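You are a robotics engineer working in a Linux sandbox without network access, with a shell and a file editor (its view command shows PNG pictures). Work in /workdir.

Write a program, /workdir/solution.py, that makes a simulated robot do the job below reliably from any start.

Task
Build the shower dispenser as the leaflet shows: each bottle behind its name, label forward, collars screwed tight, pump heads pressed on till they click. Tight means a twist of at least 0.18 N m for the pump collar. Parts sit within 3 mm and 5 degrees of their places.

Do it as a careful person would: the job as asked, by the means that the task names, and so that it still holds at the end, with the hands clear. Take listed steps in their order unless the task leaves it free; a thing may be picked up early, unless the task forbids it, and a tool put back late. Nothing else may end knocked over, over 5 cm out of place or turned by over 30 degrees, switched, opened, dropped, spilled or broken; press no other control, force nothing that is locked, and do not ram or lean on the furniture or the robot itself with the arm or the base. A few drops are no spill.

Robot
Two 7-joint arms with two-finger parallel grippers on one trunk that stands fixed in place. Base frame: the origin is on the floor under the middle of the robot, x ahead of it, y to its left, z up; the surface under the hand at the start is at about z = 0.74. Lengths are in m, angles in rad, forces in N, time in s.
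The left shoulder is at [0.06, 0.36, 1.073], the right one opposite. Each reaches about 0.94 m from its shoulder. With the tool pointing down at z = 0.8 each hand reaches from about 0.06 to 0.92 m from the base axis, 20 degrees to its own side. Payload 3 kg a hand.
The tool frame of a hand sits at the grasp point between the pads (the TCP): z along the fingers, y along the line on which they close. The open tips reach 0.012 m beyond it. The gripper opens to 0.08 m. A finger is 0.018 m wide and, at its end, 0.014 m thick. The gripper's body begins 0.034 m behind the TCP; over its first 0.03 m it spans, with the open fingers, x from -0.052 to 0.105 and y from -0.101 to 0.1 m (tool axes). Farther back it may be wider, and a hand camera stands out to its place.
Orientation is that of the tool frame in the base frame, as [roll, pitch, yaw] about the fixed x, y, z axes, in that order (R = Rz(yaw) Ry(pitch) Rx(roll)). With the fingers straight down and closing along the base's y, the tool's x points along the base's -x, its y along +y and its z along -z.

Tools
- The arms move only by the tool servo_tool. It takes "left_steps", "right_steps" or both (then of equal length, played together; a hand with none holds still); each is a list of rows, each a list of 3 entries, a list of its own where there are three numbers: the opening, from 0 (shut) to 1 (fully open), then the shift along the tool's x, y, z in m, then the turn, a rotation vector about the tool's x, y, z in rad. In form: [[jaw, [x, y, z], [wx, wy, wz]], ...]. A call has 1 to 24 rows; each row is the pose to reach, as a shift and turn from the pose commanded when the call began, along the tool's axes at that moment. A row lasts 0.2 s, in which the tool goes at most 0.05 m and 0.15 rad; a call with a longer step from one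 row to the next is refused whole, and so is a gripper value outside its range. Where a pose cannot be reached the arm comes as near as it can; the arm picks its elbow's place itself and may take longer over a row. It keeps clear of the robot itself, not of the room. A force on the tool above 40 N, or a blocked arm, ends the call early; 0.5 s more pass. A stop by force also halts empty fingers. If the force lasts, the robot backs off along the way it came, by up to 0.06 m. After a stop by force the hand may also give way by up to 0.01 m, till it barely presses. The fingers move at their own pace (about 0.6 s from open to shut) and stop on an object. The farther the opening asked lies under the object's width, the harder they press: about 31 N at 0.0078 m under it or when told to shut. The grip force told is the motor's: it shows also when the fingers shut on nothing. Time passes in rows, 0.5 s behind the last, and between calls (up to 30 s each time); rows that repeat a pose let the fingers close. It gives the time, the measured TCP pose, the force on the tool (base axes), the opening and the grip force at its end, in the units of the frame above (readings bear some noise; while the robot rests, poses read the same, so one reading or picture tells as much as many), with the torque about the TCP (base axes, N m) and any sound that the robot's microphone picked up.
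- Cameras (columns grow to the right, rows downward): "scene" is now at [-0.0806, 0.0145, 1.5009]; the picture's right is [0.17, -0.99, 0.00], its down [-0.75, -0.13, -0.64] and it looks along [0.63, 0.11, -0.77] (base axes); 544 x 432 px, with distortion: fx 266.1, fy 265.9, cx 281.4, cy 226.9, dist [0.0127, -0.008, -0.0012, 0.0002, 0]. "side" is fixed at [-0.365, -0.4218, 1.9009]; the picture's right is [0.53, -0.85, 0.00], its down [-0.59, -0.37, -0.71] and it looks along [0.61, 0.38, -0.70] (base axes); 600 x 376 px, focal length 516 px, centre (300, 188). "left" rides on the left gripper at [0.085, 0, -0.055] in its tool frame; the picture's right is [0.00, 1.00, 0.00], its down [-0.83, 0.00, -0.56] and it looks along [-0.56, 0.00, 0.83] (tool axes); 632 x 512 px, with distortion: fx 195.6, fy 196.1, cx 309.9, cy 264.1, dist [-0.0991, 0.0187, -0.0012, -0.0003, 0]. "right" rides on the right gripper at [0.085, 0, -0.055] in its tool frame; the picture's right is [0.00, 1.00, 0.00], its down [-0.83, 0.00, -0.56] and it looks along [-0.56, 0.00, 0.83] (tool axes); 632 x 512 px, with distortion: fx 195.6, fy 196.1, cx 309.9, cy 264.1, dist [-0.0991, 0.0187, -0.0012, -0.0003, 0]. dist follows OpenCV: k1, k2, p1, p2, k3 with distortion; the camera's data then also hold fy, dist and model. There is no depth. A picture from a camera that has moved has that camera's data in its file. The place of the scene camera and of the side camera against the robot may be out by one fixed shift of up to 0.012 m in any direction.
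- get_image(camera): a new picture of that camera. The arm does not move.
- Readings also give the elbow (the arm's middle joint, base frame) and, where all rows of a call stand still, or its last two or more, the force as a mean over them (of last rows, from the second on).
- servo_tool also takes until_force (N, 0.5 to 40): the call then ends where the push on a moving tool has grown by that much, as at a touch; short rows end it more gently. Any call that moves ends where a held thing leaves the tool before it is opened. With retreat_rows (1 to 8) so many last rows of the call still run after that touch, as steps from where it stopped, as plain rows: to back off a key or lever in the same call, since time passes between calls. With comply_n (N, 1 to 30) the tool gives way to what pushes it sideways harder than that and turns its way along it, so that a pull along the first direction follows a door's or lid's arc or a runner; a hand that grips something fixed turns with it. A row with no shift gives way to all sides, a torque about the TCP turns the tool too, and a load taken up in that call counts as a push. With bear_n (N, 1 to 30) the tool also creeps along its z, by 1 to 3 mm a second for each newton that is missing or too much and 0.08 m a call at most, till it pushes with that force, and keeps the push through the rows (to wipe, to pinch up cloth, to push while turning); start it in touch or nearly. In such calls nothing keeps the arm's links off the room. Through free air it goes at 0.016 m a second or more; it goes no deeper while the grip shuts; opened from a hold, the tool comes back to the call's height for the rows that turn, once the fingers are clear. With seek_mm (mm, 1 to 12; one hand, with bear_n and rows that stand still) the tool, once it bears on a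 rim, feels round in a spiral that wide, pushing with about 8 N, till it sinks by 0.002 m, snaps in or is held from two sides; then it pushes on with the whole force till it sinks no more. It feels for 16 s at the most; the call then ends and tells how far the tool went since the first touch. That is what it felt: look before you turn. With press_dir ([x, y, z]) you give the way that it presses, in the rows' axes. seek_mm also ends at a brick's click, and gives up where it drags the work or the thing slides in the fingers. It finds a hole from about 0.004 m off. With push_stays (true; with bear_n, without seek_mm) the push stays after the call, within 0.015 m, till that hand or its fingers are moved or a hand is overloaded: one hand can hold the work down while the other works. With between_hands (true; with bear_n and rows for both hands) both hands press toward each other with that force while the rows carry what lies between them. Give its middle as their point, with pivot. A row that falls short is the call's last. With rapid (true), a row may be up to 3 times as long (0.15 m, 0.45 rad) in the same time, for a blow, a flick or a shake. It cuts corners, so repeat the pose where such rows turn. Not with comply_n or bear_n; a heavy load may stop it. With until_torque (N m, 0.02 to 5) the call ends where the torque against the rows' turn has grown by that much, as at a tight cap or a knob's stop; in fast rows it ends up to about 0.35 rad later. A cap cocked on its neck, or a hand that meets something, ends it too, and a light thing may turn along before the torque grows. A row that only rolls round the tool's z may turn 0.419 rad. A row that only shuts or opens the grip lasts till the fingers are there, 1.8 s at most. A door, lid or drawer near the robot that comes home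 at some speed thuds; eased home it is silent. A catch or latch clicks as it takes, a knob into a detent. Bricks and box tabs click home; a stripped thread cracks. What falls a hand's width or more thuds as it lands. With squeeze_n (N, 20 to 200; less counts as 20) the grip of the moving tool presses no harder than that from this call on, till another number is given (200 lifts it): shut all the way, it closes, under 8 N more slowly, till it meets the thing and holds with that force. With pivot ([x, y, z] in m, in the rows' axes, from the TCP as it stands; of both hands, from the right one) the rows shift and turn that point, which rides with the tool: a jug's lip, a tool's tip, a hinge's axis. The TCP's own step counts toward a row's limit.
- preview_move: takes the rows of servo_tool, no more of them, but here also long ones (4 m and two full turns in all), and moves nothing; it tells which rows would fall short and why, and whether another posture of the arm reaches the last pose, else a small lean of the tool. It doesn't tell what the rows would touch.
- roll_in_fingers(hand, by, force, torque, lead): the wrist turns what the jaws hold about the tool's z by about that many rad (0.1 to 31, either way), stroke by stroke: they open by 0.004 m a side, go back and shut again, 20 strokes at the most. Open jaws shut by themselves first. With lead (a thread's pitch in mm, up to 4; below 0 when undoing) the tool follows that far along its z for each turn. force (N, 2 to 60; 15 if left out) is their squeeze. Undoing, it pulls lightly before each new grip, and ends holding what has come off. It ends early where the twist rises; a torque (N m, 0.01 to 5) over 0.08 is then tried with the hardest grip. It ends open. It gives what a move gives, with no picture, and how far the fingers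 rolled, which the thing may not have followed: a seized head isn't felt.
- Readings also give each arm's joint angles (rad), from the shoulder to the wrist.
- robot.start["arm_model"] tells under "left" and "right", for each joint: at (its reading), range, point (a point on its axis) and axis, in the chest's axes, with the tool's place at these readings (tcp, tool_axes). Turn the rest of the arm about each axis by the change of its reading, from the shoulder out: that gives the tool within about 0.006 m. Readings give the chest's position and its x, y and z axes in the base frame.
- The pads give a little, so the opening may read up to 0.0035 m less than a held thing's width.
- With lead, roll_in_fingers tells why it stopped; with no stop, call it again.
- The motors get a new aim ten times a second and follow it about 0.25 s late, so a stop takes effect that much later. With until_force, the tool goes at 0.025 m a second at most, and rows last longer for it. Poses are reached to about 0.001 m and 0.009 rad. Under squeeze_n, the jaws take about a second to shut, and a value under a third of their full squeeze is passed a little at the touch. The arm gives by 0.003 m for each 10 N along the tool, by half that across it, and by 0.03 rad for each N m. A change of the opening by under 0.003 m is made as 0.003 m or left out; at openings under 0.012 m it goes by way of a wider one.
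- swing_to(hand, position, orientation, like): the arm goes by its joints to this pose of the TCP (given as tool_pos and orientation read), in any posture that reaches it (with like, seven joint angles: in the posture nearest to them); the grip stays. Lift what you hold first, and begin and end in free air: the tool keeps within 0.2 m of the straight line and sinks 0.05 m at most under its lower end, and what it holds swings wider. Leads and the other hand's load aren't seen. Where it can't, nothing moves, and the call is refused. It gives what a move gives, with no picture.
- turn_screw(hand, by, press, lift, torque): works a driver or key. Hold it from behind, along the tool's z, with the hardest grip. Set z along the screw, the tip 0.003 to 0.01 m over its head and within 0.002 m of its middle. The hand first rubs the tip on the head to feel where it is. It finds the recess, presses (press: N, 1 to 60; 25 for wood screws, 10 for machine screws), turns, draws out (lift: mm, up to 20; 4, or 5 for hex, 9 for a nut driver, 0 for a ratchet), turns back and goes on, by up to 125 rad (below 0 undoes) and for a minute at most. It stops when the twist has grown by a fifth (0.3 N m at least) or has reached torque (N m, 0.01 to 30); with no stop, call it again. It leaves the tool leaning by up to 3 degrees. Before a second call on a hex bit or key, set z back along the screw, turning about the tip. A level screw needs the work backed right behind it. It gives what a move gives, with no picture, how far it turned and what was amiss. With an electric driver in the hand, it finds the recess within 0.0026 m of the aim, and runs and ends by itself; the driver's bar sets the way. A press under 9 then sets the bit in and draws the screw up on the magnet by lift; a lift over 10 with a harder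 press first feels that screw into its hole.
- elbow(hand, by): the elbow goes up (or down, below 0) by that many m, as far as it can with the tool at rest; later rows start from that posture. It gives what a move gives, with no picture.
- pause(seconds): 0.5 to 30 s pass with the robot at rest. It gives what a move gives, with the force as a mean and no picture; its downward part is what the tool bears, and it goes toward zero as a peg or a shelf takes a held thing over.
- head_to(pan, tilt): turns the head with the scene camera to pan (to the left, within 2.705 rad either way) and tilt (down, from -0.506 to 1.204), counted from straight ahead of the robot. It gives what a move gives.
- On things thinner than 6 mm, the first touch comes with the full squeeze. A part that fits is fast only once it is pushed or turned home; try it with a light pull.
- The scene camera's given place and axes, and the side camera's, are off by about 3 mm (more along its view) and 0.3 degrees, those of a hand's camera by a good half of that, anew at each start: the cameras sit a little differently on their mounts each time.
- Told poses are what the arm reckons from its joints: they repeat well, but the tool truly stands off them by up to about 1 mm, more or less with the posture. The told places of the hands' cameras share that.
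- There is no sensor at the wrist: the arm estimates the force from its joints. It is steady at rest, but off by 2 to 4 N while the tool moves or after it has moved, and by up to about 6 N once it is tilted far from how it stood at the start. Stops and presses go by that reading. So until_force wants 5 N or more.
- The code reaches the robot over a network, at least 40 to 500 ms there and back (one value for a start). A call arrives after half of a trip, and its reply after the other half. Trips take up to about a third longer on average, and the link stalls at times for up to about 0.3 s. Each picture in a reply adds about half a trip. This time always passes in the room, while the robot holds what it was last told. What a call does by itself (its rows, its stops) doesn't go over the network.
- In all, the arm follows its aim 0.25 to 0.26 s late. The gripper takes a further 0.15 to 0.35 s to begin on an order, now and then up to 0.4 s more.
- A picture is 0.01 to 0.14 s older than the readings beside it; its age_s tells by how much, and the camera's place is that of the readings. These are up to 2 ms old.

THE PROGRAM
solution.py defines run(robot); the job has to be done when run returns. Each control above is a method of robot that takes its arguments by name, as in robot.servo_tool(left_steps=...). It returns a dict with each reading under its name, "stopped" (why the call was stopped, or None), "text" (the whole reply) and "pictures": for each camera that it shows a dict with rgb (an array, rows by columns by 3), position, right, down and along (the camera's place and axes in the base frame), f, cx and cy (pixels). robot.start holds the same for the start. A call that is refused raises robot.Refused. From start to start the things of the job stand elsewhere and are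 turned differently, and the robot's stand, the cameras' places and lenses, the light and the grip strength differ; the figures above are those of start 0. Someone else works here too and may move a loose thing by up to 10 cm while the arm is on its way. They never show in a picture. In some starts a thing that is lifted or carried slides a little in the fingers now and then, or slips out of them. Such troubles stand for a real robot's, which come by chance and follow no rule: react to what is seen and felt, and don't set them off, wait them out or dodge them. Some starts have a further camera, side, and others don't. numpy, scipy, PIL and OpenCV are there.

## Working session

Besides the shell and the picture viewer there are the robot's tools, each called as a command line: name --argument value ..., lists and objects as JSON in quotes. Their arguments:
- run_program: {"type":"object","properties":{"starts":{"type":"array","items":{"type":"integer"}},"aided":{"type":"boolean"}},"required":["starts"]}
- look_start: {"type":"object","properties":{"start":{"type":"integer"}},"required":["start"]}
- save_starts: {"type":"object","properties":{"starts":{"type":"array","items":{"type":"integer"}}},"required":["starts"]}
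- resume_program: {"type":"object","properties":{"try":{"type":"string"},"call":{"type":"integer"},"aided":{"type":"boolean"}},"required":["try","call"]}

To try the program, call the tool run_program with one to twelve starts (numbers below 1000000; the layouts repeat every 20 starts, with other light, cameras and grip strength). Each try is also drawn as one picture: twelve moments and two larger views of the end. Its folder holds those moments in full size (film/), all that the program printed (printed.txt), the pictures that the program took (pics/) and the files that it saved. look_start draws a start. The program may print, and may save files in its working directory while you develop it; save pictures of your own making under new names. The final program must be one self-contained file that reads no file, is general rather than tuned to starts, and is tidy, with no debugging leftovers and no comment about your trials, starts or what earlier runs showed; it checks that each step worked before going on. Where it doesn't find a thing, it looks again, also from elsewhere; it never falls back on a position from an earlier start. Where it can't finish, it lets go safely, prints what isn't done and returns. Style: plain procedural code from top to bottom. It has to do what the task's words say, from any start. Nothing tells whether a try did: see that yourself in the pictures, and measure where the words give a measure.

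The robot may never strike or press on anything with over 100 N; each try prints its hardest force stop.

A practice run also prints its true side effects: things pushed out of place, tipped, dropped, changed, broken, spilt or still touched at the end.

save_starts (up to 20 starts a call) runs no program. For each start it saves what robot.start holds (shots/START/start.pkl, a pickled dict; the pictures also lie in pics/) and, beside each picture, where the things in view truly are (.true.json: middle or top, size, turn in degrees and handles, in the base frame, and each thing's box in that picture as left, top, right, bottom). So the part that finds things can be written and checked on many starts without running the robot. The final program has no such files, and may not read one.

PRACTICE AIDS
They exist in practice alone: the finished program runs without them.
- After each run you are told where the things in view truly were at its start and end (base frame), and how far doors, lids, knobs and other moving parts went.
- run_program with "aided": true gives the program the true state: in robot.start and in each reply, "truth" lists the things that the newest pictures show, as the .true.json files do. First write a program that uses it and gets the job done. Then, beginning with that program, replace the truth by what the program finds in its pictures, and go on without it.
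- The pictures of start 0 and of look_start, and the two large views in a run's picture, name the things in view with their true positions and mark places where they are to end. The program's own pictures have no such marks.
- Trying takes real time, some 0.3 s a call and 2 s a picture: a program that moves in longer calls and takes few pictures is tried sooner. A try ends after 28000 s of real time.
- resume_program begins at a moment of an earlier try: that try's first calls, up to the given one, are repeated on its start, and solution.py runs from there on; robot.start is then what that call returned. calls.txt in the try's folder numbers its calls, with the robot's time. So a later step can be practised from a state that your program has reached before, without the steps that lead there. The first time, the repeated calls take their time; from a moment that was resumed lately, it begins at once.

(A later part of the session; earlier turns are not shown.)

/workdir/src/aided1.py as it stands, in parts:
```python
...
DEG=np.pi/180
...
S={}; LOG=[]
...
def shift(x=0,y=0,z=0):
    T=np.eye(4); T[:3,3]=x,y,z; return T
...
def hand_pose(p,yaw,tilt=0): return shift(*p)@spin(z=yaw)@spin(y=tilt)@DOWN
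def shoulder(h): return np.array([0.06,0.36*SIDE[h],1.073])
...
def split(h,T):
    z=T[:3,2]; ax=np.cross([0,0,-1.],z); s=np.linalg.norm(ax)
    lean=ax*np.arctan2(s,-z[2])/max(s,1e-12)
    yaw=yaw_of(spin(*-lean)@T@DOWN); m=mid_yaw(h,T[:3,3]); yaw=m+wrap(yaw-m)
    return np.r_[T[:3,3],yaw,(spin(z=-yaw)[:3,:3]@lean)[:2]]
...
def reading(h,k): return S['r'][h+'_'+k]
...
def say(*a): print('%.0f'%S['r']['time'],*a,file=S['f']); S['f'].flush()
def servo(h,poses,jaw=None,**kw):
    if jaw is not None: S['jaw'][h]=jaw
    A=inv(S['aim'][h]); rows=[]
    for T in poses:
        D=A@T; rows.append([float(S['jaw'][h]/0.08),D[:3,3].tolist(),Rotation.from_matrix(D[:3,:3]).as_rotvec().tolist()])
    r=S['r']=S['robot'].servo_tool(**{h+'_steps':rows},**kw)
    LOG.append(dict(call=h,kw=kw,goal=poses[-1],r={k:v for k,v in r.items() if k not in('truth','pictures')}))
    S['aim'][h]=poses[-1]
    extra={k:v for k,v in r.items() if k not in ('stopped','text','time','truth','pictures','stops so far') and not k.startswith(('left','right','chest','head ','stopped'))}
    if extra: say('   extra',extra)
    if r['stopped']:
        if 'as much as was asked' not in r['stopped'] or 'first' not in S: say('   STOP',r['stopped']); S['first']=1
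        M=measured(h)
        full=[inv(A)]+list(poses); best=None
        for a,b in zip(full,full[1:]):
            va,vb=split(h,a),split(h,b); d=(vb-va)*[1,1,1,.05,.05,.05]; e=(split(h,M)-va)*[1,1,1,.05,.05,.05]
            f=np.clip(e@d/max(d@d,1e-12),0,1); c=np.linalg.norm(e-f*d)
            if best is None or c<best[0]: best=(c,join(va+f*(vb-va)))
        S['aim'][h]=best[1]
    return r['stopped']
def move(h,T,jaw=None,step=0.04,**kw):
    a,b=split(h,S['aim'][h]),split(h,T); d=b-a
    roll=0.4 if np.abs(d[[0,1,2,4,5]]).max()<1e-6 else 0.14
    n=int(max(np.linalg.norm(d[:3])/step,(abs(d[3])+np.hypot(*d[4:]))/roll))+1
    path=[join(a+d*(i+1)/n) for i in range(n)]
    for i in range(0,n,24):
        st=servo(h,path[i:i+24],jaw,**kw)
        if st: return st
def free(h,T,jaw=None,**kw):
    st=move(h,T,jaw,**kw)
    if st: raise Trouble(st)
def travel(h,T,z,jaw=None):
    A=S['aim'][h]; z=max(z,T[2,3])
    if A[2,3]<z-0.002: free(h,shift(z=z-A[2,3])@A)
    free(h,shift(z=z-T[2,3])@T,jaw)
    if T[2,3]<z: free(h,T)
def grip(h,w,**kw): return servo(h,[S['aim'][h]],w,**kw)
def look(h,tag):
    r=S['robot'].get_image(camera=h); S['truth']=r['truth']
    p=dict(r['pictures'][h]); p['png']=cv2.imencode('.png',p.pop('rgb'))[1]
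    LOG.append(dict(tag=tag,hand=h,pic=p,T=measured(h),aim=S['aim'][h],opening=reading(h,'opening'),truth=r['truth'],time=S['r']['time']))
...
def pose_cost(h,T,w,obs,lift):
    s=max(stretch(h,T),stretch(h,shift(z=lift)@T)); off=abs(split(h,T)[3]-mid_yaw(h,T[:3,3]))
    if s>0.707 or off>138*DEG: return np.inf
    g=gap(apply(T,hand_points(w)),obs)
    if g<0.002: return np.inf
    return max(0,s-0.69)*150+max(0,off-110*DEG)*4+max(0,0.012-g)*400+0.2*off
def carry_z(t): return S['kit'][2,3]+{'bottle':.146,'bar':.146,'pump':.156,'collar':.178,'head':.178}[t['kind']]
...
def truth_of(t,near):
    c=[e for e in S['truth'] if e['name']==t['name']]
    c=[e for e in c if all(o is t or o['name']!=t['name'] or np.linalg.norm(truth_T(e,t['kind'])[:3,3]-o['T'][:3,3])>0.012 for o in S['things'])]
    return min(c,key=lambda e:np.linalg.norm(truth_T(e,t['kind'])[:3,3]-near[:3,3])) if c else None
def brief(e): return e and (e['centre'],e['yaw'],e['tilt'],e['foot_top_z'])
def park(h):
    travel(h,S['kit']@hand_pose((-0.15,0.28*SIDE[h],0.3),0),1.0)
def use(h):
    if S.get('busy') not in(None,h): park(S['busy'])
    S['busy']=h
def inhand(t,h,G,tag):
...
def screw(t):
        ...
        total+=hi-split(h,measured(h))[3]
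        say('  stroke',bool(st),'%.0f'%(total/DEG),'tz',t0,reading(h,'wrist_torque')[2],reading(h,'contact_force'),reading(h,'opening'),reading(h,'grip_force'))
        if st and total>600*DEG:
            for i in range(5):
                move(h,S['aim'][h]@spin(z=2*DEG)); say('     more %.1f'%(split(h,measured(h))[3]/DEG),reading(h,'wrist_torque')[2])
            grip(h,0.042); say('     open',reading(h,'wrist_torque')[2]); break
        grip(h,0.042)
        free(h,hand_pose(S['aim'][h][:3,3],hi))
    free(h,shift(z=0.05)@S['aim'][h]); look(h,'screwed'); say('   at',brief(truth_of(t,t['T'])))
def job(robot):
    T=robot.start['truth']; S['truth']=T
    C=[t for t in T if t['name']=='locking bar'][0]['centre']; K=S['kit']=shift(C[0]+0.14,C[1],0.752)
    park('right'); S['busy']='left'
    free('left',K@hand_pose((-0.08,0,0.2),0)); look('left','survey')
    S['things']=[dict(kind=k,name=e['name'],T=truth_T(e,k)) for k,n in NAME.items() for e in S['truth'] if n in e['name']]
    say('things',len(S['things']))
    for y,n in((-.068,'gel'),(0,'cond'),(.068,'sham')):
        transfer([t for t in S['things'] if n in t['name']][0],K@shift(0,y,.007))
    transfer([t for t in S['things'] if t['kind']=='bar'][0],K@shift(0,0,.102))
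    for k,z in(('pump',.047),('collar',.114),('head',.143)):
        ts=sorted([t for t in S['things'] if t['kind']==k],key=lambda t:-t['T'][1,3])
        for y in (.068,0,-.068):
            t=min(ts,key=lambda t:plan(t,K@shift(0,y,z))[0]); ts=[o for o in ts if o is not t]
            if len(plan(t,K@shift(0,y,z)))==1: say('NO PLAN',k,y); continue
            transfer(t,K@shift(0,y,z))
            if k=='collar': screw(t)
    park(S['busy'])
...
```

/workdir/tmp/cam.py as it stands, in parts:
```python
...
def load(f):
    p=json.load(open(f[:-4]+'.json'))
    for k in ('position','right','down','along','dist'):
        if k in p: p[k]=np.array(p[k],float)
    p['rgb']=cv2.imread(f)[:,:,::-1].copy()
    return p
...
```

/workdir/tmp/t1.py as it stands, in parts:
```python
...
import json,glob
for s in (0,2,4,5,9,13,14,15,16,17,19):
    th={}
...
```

```bash
cd /workdir; grep -n -A3 -B2 MOVED runs/012_start22/log.txt | cut -c1-150; python - <<'E'
import pickle,numpy as np
L=pickle.load(open('runs/012_start22/log.pkl','rb'))
for e in L:
    if 'call' in e:
        t=e['r']['time']
        if 130<t<158: print('call',t,e['r']['right_tool_pos'])
    elif 130<e['time']<158: print(e['tag'],e['time'],[(x['centre'],x['yaw']) for x in e['truth'] if 'collar' in x['name']])
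# any other changes of loose things between survey and later
for s in (21,22,23,25,26,27):
    L=pickle.load(open(f'runs/012_start{s}/log.pkl','rb'))
    el=np.array([e['r']['left_elbow']+e['r']['right_elbow'] for e in L if 'call' in e])
    print(s,'elbow y max left',el[:,1].max(),'min right',el[:,4].min(), 'age',np.round(np.percentile([e['pic']['age_s'] for e in L if 'pic' in e],[0,50,100]),2))
E
grep -E "down " runs/012*/log.txt | awk '{print $5}' | tr '\n' ' '
```

```text
58-139    at ([0.76, -0.017, 0.851], -90.0, 0, [0.799, 0.903]) goal [ 0.76  -0.018  0.799]
59-139 PLAN pump collar right 4.0 [-20, 20, 50] cpu 0.3
60:145 MOVED pump collar [ 0.739 -0.274  0.752] ([0.741, -0.256, 0.759], -63.0, 0, [0.752, 0.766])
61-145 PLAN pump collar right 4.0 [-20, 20, 50] cpu 0.3
62:149 MOVED pump collar [ 0.741 -0.256  0.752] ([0.742, -0.244, 0.759], -63.0, 0, [0.752, 0.766])
63-149 PLAN pump collar right 4.2 [-30, 20, 60] cpu 0.4
64-158 grip 0.0325 30.2
65-160 ok collar lifted d [ 0.0379  0.6932 -0.597 ] yaw 0 tilt 0 open 0.0325
call 131.7 [0.7599, -0.0189, 1.0006]
pump above 131.7 [([0.73, -0.125, 0.759], -90.0), ([0.739, -0.184, 0.759], -84.0), ([0.739, -0.274, 0.759], -63.0)]
call 132.7 [0.7592, -0.019, 0.9756]
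pump near 132.7 [([0.73, -0.125, 0.759], -90.0), ([0.739, -0.184, 0.759], -84.0), ([0.739, -0.274, 0.759], -63.0)]
call 137.1 [0.76, -0.0185, 0.8919]
pump set 137.1 [([0.73, -0.125, 0.759], -90.0), ([0.739, -0.184, 0.759], -84.0), ([0.739, -0.274, 0.759], -63.0)]
call 138.3 [0.76, -0.0185, 0.8919]
call 139.3 [0.7595, -0.019, 0.942]
pump left 139.3 [([0.73, -0.125, 0.759], -90.0), ([0.739, -0.184, 0.759], -84.0), ([0.739, -0.274, 0.759], -63.0)]
call 141.8 [0.7597, -0.0191, 0.9449]
call 143.9 [0.7378, -0.2757, 0.9453]
call 145.2 [0.7383, -0.2752, 0.8194]
collar hover 145.2 [([0.73, -0.125, 0.759], -90.0), ([0.739, -0.184, 0.759], -84.0), ([0.741, -0.256, 0.759], -63.0)]
call 147.0 [0.7376, -0.2755, 0.9455]
call 147.9 [0.7395, -0.2572, 0.9457]
call 149.4 [0.7403, -0.2572, 0.8188]
collar hover 149.4 [([0.73, -0.125, 0.759], -90.0), ([0.739, -0.184, 0.759], -84.0), ([0.742, -0.244, 0.759], -63.0)]
call 151.2 [0.739, -0.2573, 0.9454]
call 152.2 [0.7407, -0.2456, 0.9454]
call 153.6 [0.74, -0.246, 0.8191]
collar hover 153.6 [([0.73, -0.125, 0.759], -90.0), ([0.739, -0.184, 0.759], -84.0), ([0.742, -0.244, 0.759], -63.0)]
call 156.2 [0.7398, -0.2459, 0.7694]
collar around 156.2 [([0.73, -0.125, 0.759], -90.0), ([0.739, -0.184, 0.759], -84.0), ([0.742, -0.244, 0.759], -63.0)]
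call 157.9 [0.7398, -0.2458, 0.7695]
21 elbow y max left 0.3928 min right -0.347 age [0.02 0.04 0.05]
22 elbow y max left 0.369 min right -0.4049 age [0.02 0.04 0.05]
23 elbow y max left 0.382 min right -0.355 age [0.09 0.11 0.13]
25 elbow y max left 0.353 min right -0.3531 age [0.02 0.04 0.06]
26 elbow y max left 0.3711 min right -0.3551 age [0.02 0.03 0.05]
27 elbow y max left 0.346 min right -0.3581 age [0.02 0.04 0.05]
-0.2 -0.3 -0.3 4.1 1.6 0.0 0.1 6.4 17.2 -0.2 -0.3 -0.8 -0.5 0.1 0.3 0.5 8.8 8.9 0.7 -1.0 -0.1 -0.2 -0.2 -0.3 0.1 8.7 18.3 0.4 -0.4 -0.1 -0.1 -0.1 -0.1 0.1 7.4 8.9 0.2 -0.3 0.1 -0.7 0.6 -0.1 -0.4 5.5 6.7 -0.2 -0.4 0.0 -0.2 -0.3 -0.2 0.0 6.1 15.8 
```

```bash
cd /workdir; cat > tmp/t3.py <<'E'
import pickle,numpy as np,sys
from scipy.spatial.transform import Rotation as Rot
np.set_printoptions(precision=2,suppress=True,linewidth=200)
for s in (23,25):
    L=pickle.load(open(f'runs/012_start{s}/log.pkl','rb'))
    for e in [e for e in L if 'pic' in e][:34]:
        p=e['pic']; R=np.array([p['right'],p['down'],p['along']]).T; T=e['T']
        t=T[:3,:3].T@(p['position']-T[:3,3]); Rm=T[:3,:3].T@R
        a=np.arcsin(0.5628); R0=np.array([[0,1,0],[-np.cos(a),0,-np.sin(a)],[-np.sin(a),0,np.cos(a)]]).T
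        print(s,e['hand'][0],'%-14s'%e['tag'],t*1000,Rot.from_matrix(Rm@R0.T).as_rotvec()*1000,'aimerr',(T-e['aim'])[:3,3]*1000,Rot.from_matrix(T[:3,:3]@e['aim'][:3,:3].T).as_rotvec()*1000)
E
python tmp/t3.py
```

```text
23 l survey         [ 84.4   -0.75 -54.1 ] [-0.22  1.31  0.2 ] aimerr [-0.2 -0.7 -0.2] [ 1.59 -0.   -1.59]
23 l bottle hover   [ 84.56  -0.78 -54.16] [ 0.41  0.84 -0.66] aimerr [ 0.2  -0.22 -0.08] [0.9  2.   2.86]
23 l bottle around  [ 84.49  -0.72 -53.85] [ 0.85  0.63 -0.57] aimerr [-0.2  -0.32  0.12] [0.9  2.   2.86]
23 l bottle lifted  [ 84.81  -0.69 -54.21] [-0.2   0.94 -0.51] aimerr [-0.5   0.08 -0.38] [0.22 3.85 2.52]
23 l bottle above   [ 84.07  -0.48 -53.86] [4.08 0.45 1.96] aimerr [-0.1   0.58  0.32] [ 1.44 -5.34 -0.89]
23 l bottle near    [ 84.16   0.07 -54.26] [1.41 2.01 0.22] aimerr [-0.5  -0.12  0.72] [-1.39 -6.36 -2.88]
23 l bottle set     [ 84.53  -0.7  -53.94] [ 1.3   0.92 -0.02] aimerr [-0.3   0.08  0.  ] [-0.18 -3.83 -3.24]
23 l bottle left    [ 84.48  -0.3  -53.82] [-0.32  1.87 -0.55] aimerr [-0.2   0.38 -0.2 ] [-0.85 -1.97 -3.58]
23 l bottle hover   [ 84.56  -0.43 -54.  ] [0.24 0.68 0.49] aimerr [ 0.  -0.1 -0.5] [-0.54  1.5  -1.86]
23 l bottle around  [ 84.52  -0.75 -53.78] [-0.49  1.1   0.2 ] aimerr [ 0.1  0.1 -0.7] [-1.48  1.16 -1.86]
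23 l bottle lifted  [ 84.53  -0.45 -53.7 ] [0.1  1.11 0.05] aimerr [-0.3  0.2 -1.1] [-1.23  3.38 -1.86]
23 l bottle above   [ 84.41  -0.31 -53.5 ] [3.   0.58 1.49] aimerr [ 0.4  0.2 -0.2] [ 0.2  -0.56  0.14]
23 l bottle near    [ 84.54  -0.53 -53.68] [0.74 1.42 0.57] aimerr [ 0.  -0.6 -0.9] [-1.48  1.16 -1.86]
23 l bottle set     [ 84.3   -0.72 -53.98] [-0.11  1.15  0.61] aimerr [ 0.3 -0.   0. ] [-1.48  1.16 -1.86]
23 l bottle left    [ 84.61  -0.71 -53.88] [0.21 1.22 0.07] aimerr [ 0.3 -0.2 -0.4] [-1.48  1.16 -1.86]
23 l bottle hover   [ 84.23  -0.18 -53.87] [1.12 1.57 0.21] aimerr [ 0.1 -0.1  0.4] [-2.55 -0.11  1.62]
23 l bottle around  [ 84.27  -0.64 -53.97] [-0.68  2.22  0.72] aimerr [0.1 0.  0. ] [-3.87  1.4   1.62]
23 l bottle lifted  [ 84.38  -0.64 -53.6 ] [0.1  1.16 0.94] aimerr [-0.3  0.5  0.6] [-2.36  2.71  1.62]
23 l bottle above   [ 84.21  -0.57 -53.24] [2.52 1.73 1.09] aimerr [0.4 0.6 0.4] [-4.3   0.12  2.13]
23 l bottle near    [ 84.53  -0.44 -54.32] [-0.07  2.07  0.61] aimerr [-0.4 -0.1  0. ] [-5.24 -0.22  2.13]
23 l bottle set     [ 84.5   -0.79 -54.04] [1.15 1.76 0.46] aimerr [0.4 0.3 0. ] [-4.3   0.12  2.13]
23 l bottle left    [ 84.42  -0.39 -53.64] [-0.18  1.46  0.13] aimerr [-0.5  0.1 -0.2] [-4.99  2.    2.13]
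23 l bar hover      [ 84.59  -0.51 -54.07] [-0.29  1.42  0.3 ] aimerr [-0.3  0.1 -0.7] [-2.    0.59  0.2 ]
23 l bar around     [ 84.44  -0.4  -53.75] [1.24 1.28 0.87] aimerr [-0.4 -0.   0.2] [-3.   -1.59  0.21]
23 l bar lifted     [ 84.59  -0.65 -54.17] [1.42 1.2  0.19] aimerr [-0.1 -0.2  0.2] [-2.   -0.59  0.2 ]
23 l bar above      [ 84.39  -0.85 -54.07] [-0.61  1.36  1.09] aimerr [ 0.   0.3 -0.4] [-2.   -0.59  0.2 ]
23 l bar near       [ 84.59  -0.4  -53.87] [-0.01  0.7   0.8 ] aimerr [-0.3 -0.4  0.1] [-2.   -1.59  0.21]
23 l bar set        [ 84.49  -0.8  -54.07] [1.01 0.89 1.07] aimerr [-0.1 -0.5  0. ] [-2.   -1.59  0.21]
23 l bar left       [ 84.54  -0.6  -54.05] [1.22 1.42 0.51] aimerr [ 0.1 -0.2 -0.3] [-3.   -1.59  0.21]
23 r pump hover     [ 84.57  -0.17 -54.39] [-0.75  1.02  0.58] aimerr [ 0.1  -0.18  0.22] [-2.78  2.69 -2.86]
23 r pump around    [ 85.01  -0.62 -54.68] [-1.54 -0.74 -0.41] aimerr [-0.5  -0.08  0.02] [-4.66  3.38 -3.87]
23 r pump lifted    [ 84.75  -0.02 -54.73] [1.53 0.59 1.22] aimerr [-0.5  -0.68 -0.58] [-2.36  6.73 -2.18]
23 r pump above     [ 84.76  -0.28 -54.28] [-1.21 -0.8   0.45] aimerr [-0.   -0.88 -0.08] [2.58 2.83 3.49]
23 r pump near      [ 84.77  -0.5  -54.38] [-0.81 -0.52 -0.08] aimerr [-0.6  -0.18 -0.38] [2.58 2.83 3.49]
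25 l survey         [ 83.81  -0.64 -53.64] [1.25 1.33 1.44] aimerr [-0.8 -0.5 -0.4] [ 3.59  2.   -1.6 ]
25 l bottle hover   [ 84.26  -0.64 -53.97] [0.78 1.96 0.87] aimerr [-0.4  0.   0.8] [ 3.48 -2.19 -0.23]
25 l bottle around  [ 84.48  -0.35 -54.27] [0.72 1.93 1.03] aimerr [ 0.  -0.2  0.4] [ 3.48 -2.19 -0.23]
25 l bottle lifted  [ 84.56  -0.96 -54.  ] [-1.14 -0.33  0.51] aimerr [-0.3  0.4  0.3] [ 1.59 -0.08 -0.23]
25 l bottle above   [ 84.24  -0.04 -55.  ] [1.31 1.33 1.85] aimerr [0.3 0.1 0.2] [-1.02 -1.22  5.34]
25 l bottle near    [ 84.73  -0.43 -53.23] [ 3.24 -0.45 -0.74] aimerr [-0.2 -0.2  1.2] [-0.77 -4.04  3.33]
25 l bottle set     [ 84.29  -0.61 -54.  ] [1.18 0.87 1.36] aimerr [ 0.3 -0.1  0. ] [-1.02 -1.22  5.34]
25 l bottle left    [ 84.53  -0.99 -54.5 ] [-0.02  0.91  0.94] aimerr [ 0.1 -0.2 -0.9] [-0.38 -0.46  5.34]
25 l bottle hover   [ 84.77  -0.75 -54.47] [-0.07  1.21  0.2 ] aimerr [ 0.4  0.2 -0.5] [-1.7  -1.91 -0.23]
25 l bottle around  [ 84.38  -0.73 -53.67] [-0.4   1.61  0.46] aimerr [0.2 0.  0.3] [-1.7  -1.91 -0.23]
25 l bottle lifted  [ 84.5   -0.33 -54.3 ] [-0.28  0.64  0.39] aimerr [ 0.2 -0.1 -0.8] [-1.59  0.08 -0.23]
25 l bottle above   [ 84.52  -0.74 -54.06] [-0.7  -0.89 -0.75] aimerr [ 0.1  0.1 -0.3] [ 3.6  -3.99  3.01]
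25 l bottle near    [ 83.52  -0.12 -53.77] [ 0.6  -1.65  5.37] aimerr [ 0.2 -0.3 -0.5] [ 1.6 -4.   2. ]
25 l bottle set     [ 84.76  -0.47 -54.25] [-0.09 -0.42  2.43] aimerr [ 0.2 -0.3  0. ] [ 1.59 -3.   -1.  ]
25 l bottle left    [ 84.25  -0.84 -54.81] [-0.54  2.21 -0.01] aimerr [ 0.4  0.1 -0.4] [ 1.59 -1.   -3.  ]
25 l bottle hover   [ 84.34  -0.34 -53.67] [0.78 1.15 0.77] aimerr [ 0.1 -0.1  0.6] [ 0.07 -4.11  1.61]
25 l bottle around  [ 84.4   -0.65 -53.97] [1.23 0.78 0.92] aimerr [ 0.6 -0.2  0. ] [ 0.07 -4.11  1.61]
25 l bottle lifted  [ 84.28  -0.94 -54.17] [-0.42  1.14  0.58] aimerr [-0.5  0.4 -0.2] [-0.93 -2.38  1.61]
25 l bottle above   [ 84.18  -0.66 -53.77] [ 1.41 -0.07  0.96] aimerr [ 0.3 -0.2 -0.2] [ 0.07 -4.11  1.61]
25 l bottle near    [ 84.49  -0.16 -54.04] [2.7  2.69 0.22] aimerr [ 0.2 -0.4 -0.1] [-0.67 -6.84  0.62]
25 l bottle set     [ 84.53  -0.46 -54.27] [1.   0.9  0.78] aimerr [0.8 0.1 0. ] [ 0.07 -4.11  1.61]
25 l bottle left    [ 84.71  -0.58 -54.57] [0.71 0.17 0.6 ] aimerr [0.3 0.1 0. ] [ 0.07 -4.11  1.61]
25 r bar hover      [ 84.89  -0.76 -54.47] [-0.91  0.48  0.37] aimerr [-0.5 -0.3  0.1] [2.   1.59 1.8 ]
25 r bar around     [ 85.09  -0.46 -54.47] [-0.76  0.64  0.54] aimerr [-0.1 -0.1 -0.1] [2.   1.59 1.8 ]
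25 r bar lifted     [ 84.79  -0.55 -54.87] [0.3  0.92 1.12] aimerr [-0.6 -0.4 -0.2] [2.   3.59 1.8 ]
25 r bar above      [ 84.68  -0.36 -54.64] [0.3  2.86 0.64] aimerr [ 0.4 -0.4  0.4] [4.  1.6 1.8]
25 r bar near       [ 84.79  -0.36 -54.27] [-0.9   0.78  0.49] aimerr [0.4 0.  0.1] [2.   1.59 1.8 ]
25 r bar set        [ 85.09  -0.56 -54.57] [-1.11  0.56  0.85] aimerr [-0.1  0.7  0. ] [2.   1.59 1.8 ]
25 r bar left       [ 85.09  -0.46 -54.37] [-1.15  0.2   1.05] aimerr [-0.2 -0.1 -0.2] [2.   1.59 1.8 ]
25 r pump hover     [ 84.74  -0.57 -54.6 ] [-1.5   1.06  0.33] aimerr [-0.5 -0.1 -0.5] [-1.23 -3.37 -2.14]
25 r pump around    [ 84.68  -0.45 -54.7 ] [-0.98  1.12  0.5 ] aimerr [-0.7  0.1  0.1] [-1.23 -3.37 -2.14]
25 r pump lifted    [ 84.57  -0.36 -54.53] [ 0.39 -0.65  0.62] aimerr [-0.4 -0.4  0.1] [-2.42 -0.81 -2.14]
25 r pump above     [ 84.47  -0.95 -54.73] [-3.16 -1.12 -1.02] aimerr [-0.8  0.1 -0.8] [-3.8  -4.57 -3.13]
25 r pump near      [ 84.82  -0.56 -54.27] [-0.48  2.25  1.4 ] aimerr [-0.6  0.4  0.8] [ 0.65 -4.06 -1.14]
```

```bash
cd /workdir; python - <<'E'
import pickle,numpy as np
np.set_printoptions(precision=2,suppress=True,linewidth=200)
rows=[]
for s in (21,22,23,25,26,27):
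    L=pickle.load(open(f'runs/012_start{s}/log.pkl','rb'))
    for e in L:
        if 'call' in e:
            h=e['call']; r=e['r']; sg=1 if h=='left' else -1
            sh=np.array([.06,.36*sg]); p=np.array(r[h+'_tool_pos'][:2])-sh; el=np.array(r[h+'_elbow'][:2])-sh
            u=p/np.linalg.norm(p); out=sg*(u[0]*el[1]-u[1]*el[0])
            rows.append((r[h+'_joint angles'][6],out,np.linalg.norm(p),*r[h+'_joint angles']))
R=np.array(rows)
for a in np.arange(-3.2,2,0.4):
    m=(R[:,0]>=a)&(R[:,0]<a+.4)
    if m.any(): print('%.1f'%a,m.sum(),'out',np.percentile(R[m,1],[0,50,100]))
print(R[:,3:].min(0),R[:,3:].max(0))
E
```

```text
-3.2 1 out [-0. -0. -0.]
-2.8 32 out [0.01 0.08 0.12]
-2.4 24 out [0.05 0.06 0.11]
-2.0 68 out [0.04 0.07 0.08]
-1.6 51 out [0.01 0.06 0.08]
-1.2 154 out [-0.    0.04  0.09]
-0.8 262 out [0.   0.03 0.06]
-0.4 88 out [-0.04  0.02  0.05]
-0.0 121 out [-0.02  0.01  0.04]
0.4 46 out [-0.02  0.01  0.03]
0.8 13 out [-0.02  0.02  0.03]
1.2 10 out [0.01 0.01 0.02]
[-0.31 -0.45 -0.08  0.82 -0.71  0.1  -2.82] [0.64 1.06 0.91 2.56 0.34 1.44 1.5 ]
```

```bash
cd /workdir; python - <<'E'
s=open('src/aided1.py').read()
s=s.replace("""def look(h,tag):
""","""def rest(h,t=0.5):
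    S['r']=S['robot'].pause(seconds=t); LOG.append(dict(call=h,pause=t,r={k:v for k,v in S['r'].items() if k not in('truth','pictures')}))
def look(h,tag):
    rest(h,0.7)
""")
s=s.replace("""    return max(0,s-0.69)*150+max(0,off-110*DEG)*4+max(0,0.012-g)*400+0.2*off""",
"""    d=T[:2,3]-shoulder(h)[:2]; r=np.linalg.norm(d); q7=SIDE[h]*(split(h,T)[3]-np.arctan2(d[1],d[0]))
    el=0.36+np.clip(r-0.46,0,0.32)*SIDE[h]*d[1]/r+max(0,0.02-0.038*q7)*d[0]/r-max(0.35,SIDE[h]*S['kit'][1,3]+0.415)
    if el>0.03: return np.inf
    return max(0,s-0.69)*150+max(0,off-110*DEG)*4+max(0,0.012-g)*400+0.2*abs(q7+0.4)+max(0,el)*150""")
a=s.index("    total=0\n"); b=s.index("    free(h,shift(z=0.05)@S['aim'][h]); look(h,'screwed')")
s=s[:a]+"""    total=0; hi=min(hi,lo+200*DEG)
    while total<1100*DEG:
        z=-min((total+(hi-lo)/2)/(2*np.pi)*0.003,0.006)
        free(h,hand_pose(p+[0,0,z+0.001],hi),0.042)
        grip(h,0,squeeze_n=30)
        free(h,hand_pose(p+[0,0,z],hi))
        free(h,hand_pose(p+[0,0,z],lo))
        total+=hi-lo; a=reading(h,'wrist_torque')[2]; g=reading(h,'grip_force'); F=reading(h,'contact_force')
        if total>600*DEG:
            rest(h,0.5); a1=reading(h,'wrist_torque')[2]; rest(h,1); a2=reading(h,'wrist_torque')[2]
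            grip(h,0.042,squeeze_n=200); rest(h,1); b=reading(h,'wrist_torque')[2]; rest(h,1); b2=reading(h,'wrist_torque')[2]
            look(h,'screwing')
            say('  stroke %.0f'%(total/DEG),a,a1,a2,'open',b,b2,F,g,brief(truth_of(t,t['T'])))
            if total>820*DEG: break
        else: grip(h,0.042); say('  stroke %.0f'%(total/DEG),a,F,g)
"""+s[b:]
s=s.replace("""    S['things']=[dict(kind""","""    T=S['truth']
    for p,y in(((-0.03,0.24,0.2),0),((0,0.24,0.2),-90),((0,0.22,0.2),-160)): free('left',K@hand_pose(p,y*DEG)); look('left','survey b')
    S['truth']=T
    S['things']=[dict(kind""")
s=s.replace("""    for k,z in(('pump',.047)""","""    use('right')
    for p,y in(((-0.06,-0.05,0.21),0),((-0.05,-0.2,0.18),0),((-0.03,-0.2,0.19),90)): travel('right',K@hand_pose(p,y*DEG),0.96,0.08); look('right','survey s')
    for k,z in(('pump',.047)""")
s=s.replace("""    park(S['busy'])
def run""","""    travel(S['busy'],K@hand_pose((-0.08,0,0.22),0),0.97,0.08); look(S['busy'],'final')
    park(S['busy'])
def run""")
s=s.replace("if 'as much as was asked' not in r['stopped'] or 'first' not in S:","if 'as much as was asked' not in r['stopped']:")
s=s.replace("step=0.04,**kw","step=0.048,**kw")
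open('src/aided1.py','w').write(s)
E
cp src/aided1.py solution.py; sed -i 's/for s in (0,2,4,5,9,13,14,15,16,17,19)/for s in (6,19)/' tmp/t1.py; python tmp/t1.py
```

```text
6 [0.61 0.05] 6s bol 2.7 (0,50,50) bol 0.1 (0,320,320) bol 1.7 (0,50,50) bar 2.2 (0,90,90) pur 2.5 (0,60,60) pur 2.5 (0,30,30) pur 2.5 (0,70,70) cor 3.2 (-10,190,50) cor 3.1 (0,0,0) cor 2.3 (-10,20,50) her 1.0 (0,0,0) her 1.1 (0,0,0) her 2.4 (0,0,0)
19 [0.61 0.15] 5s bol 1.0 (0,230,230) bol 0.1 (0,320,320) bol 0.2 (0,310,310) bar 2.1 (0,90,90) pur 3.9 (-10,60,60) pur 2.5 (0,50,50) pur 2.5 (0,60,60) cor 2.5 (-10,30,50) collar NONE cor 1.3 (0,20,40) her 2.1 (-10,0,0) her 1.1 (0,0,0) her 1.8 (0,0,0)
```

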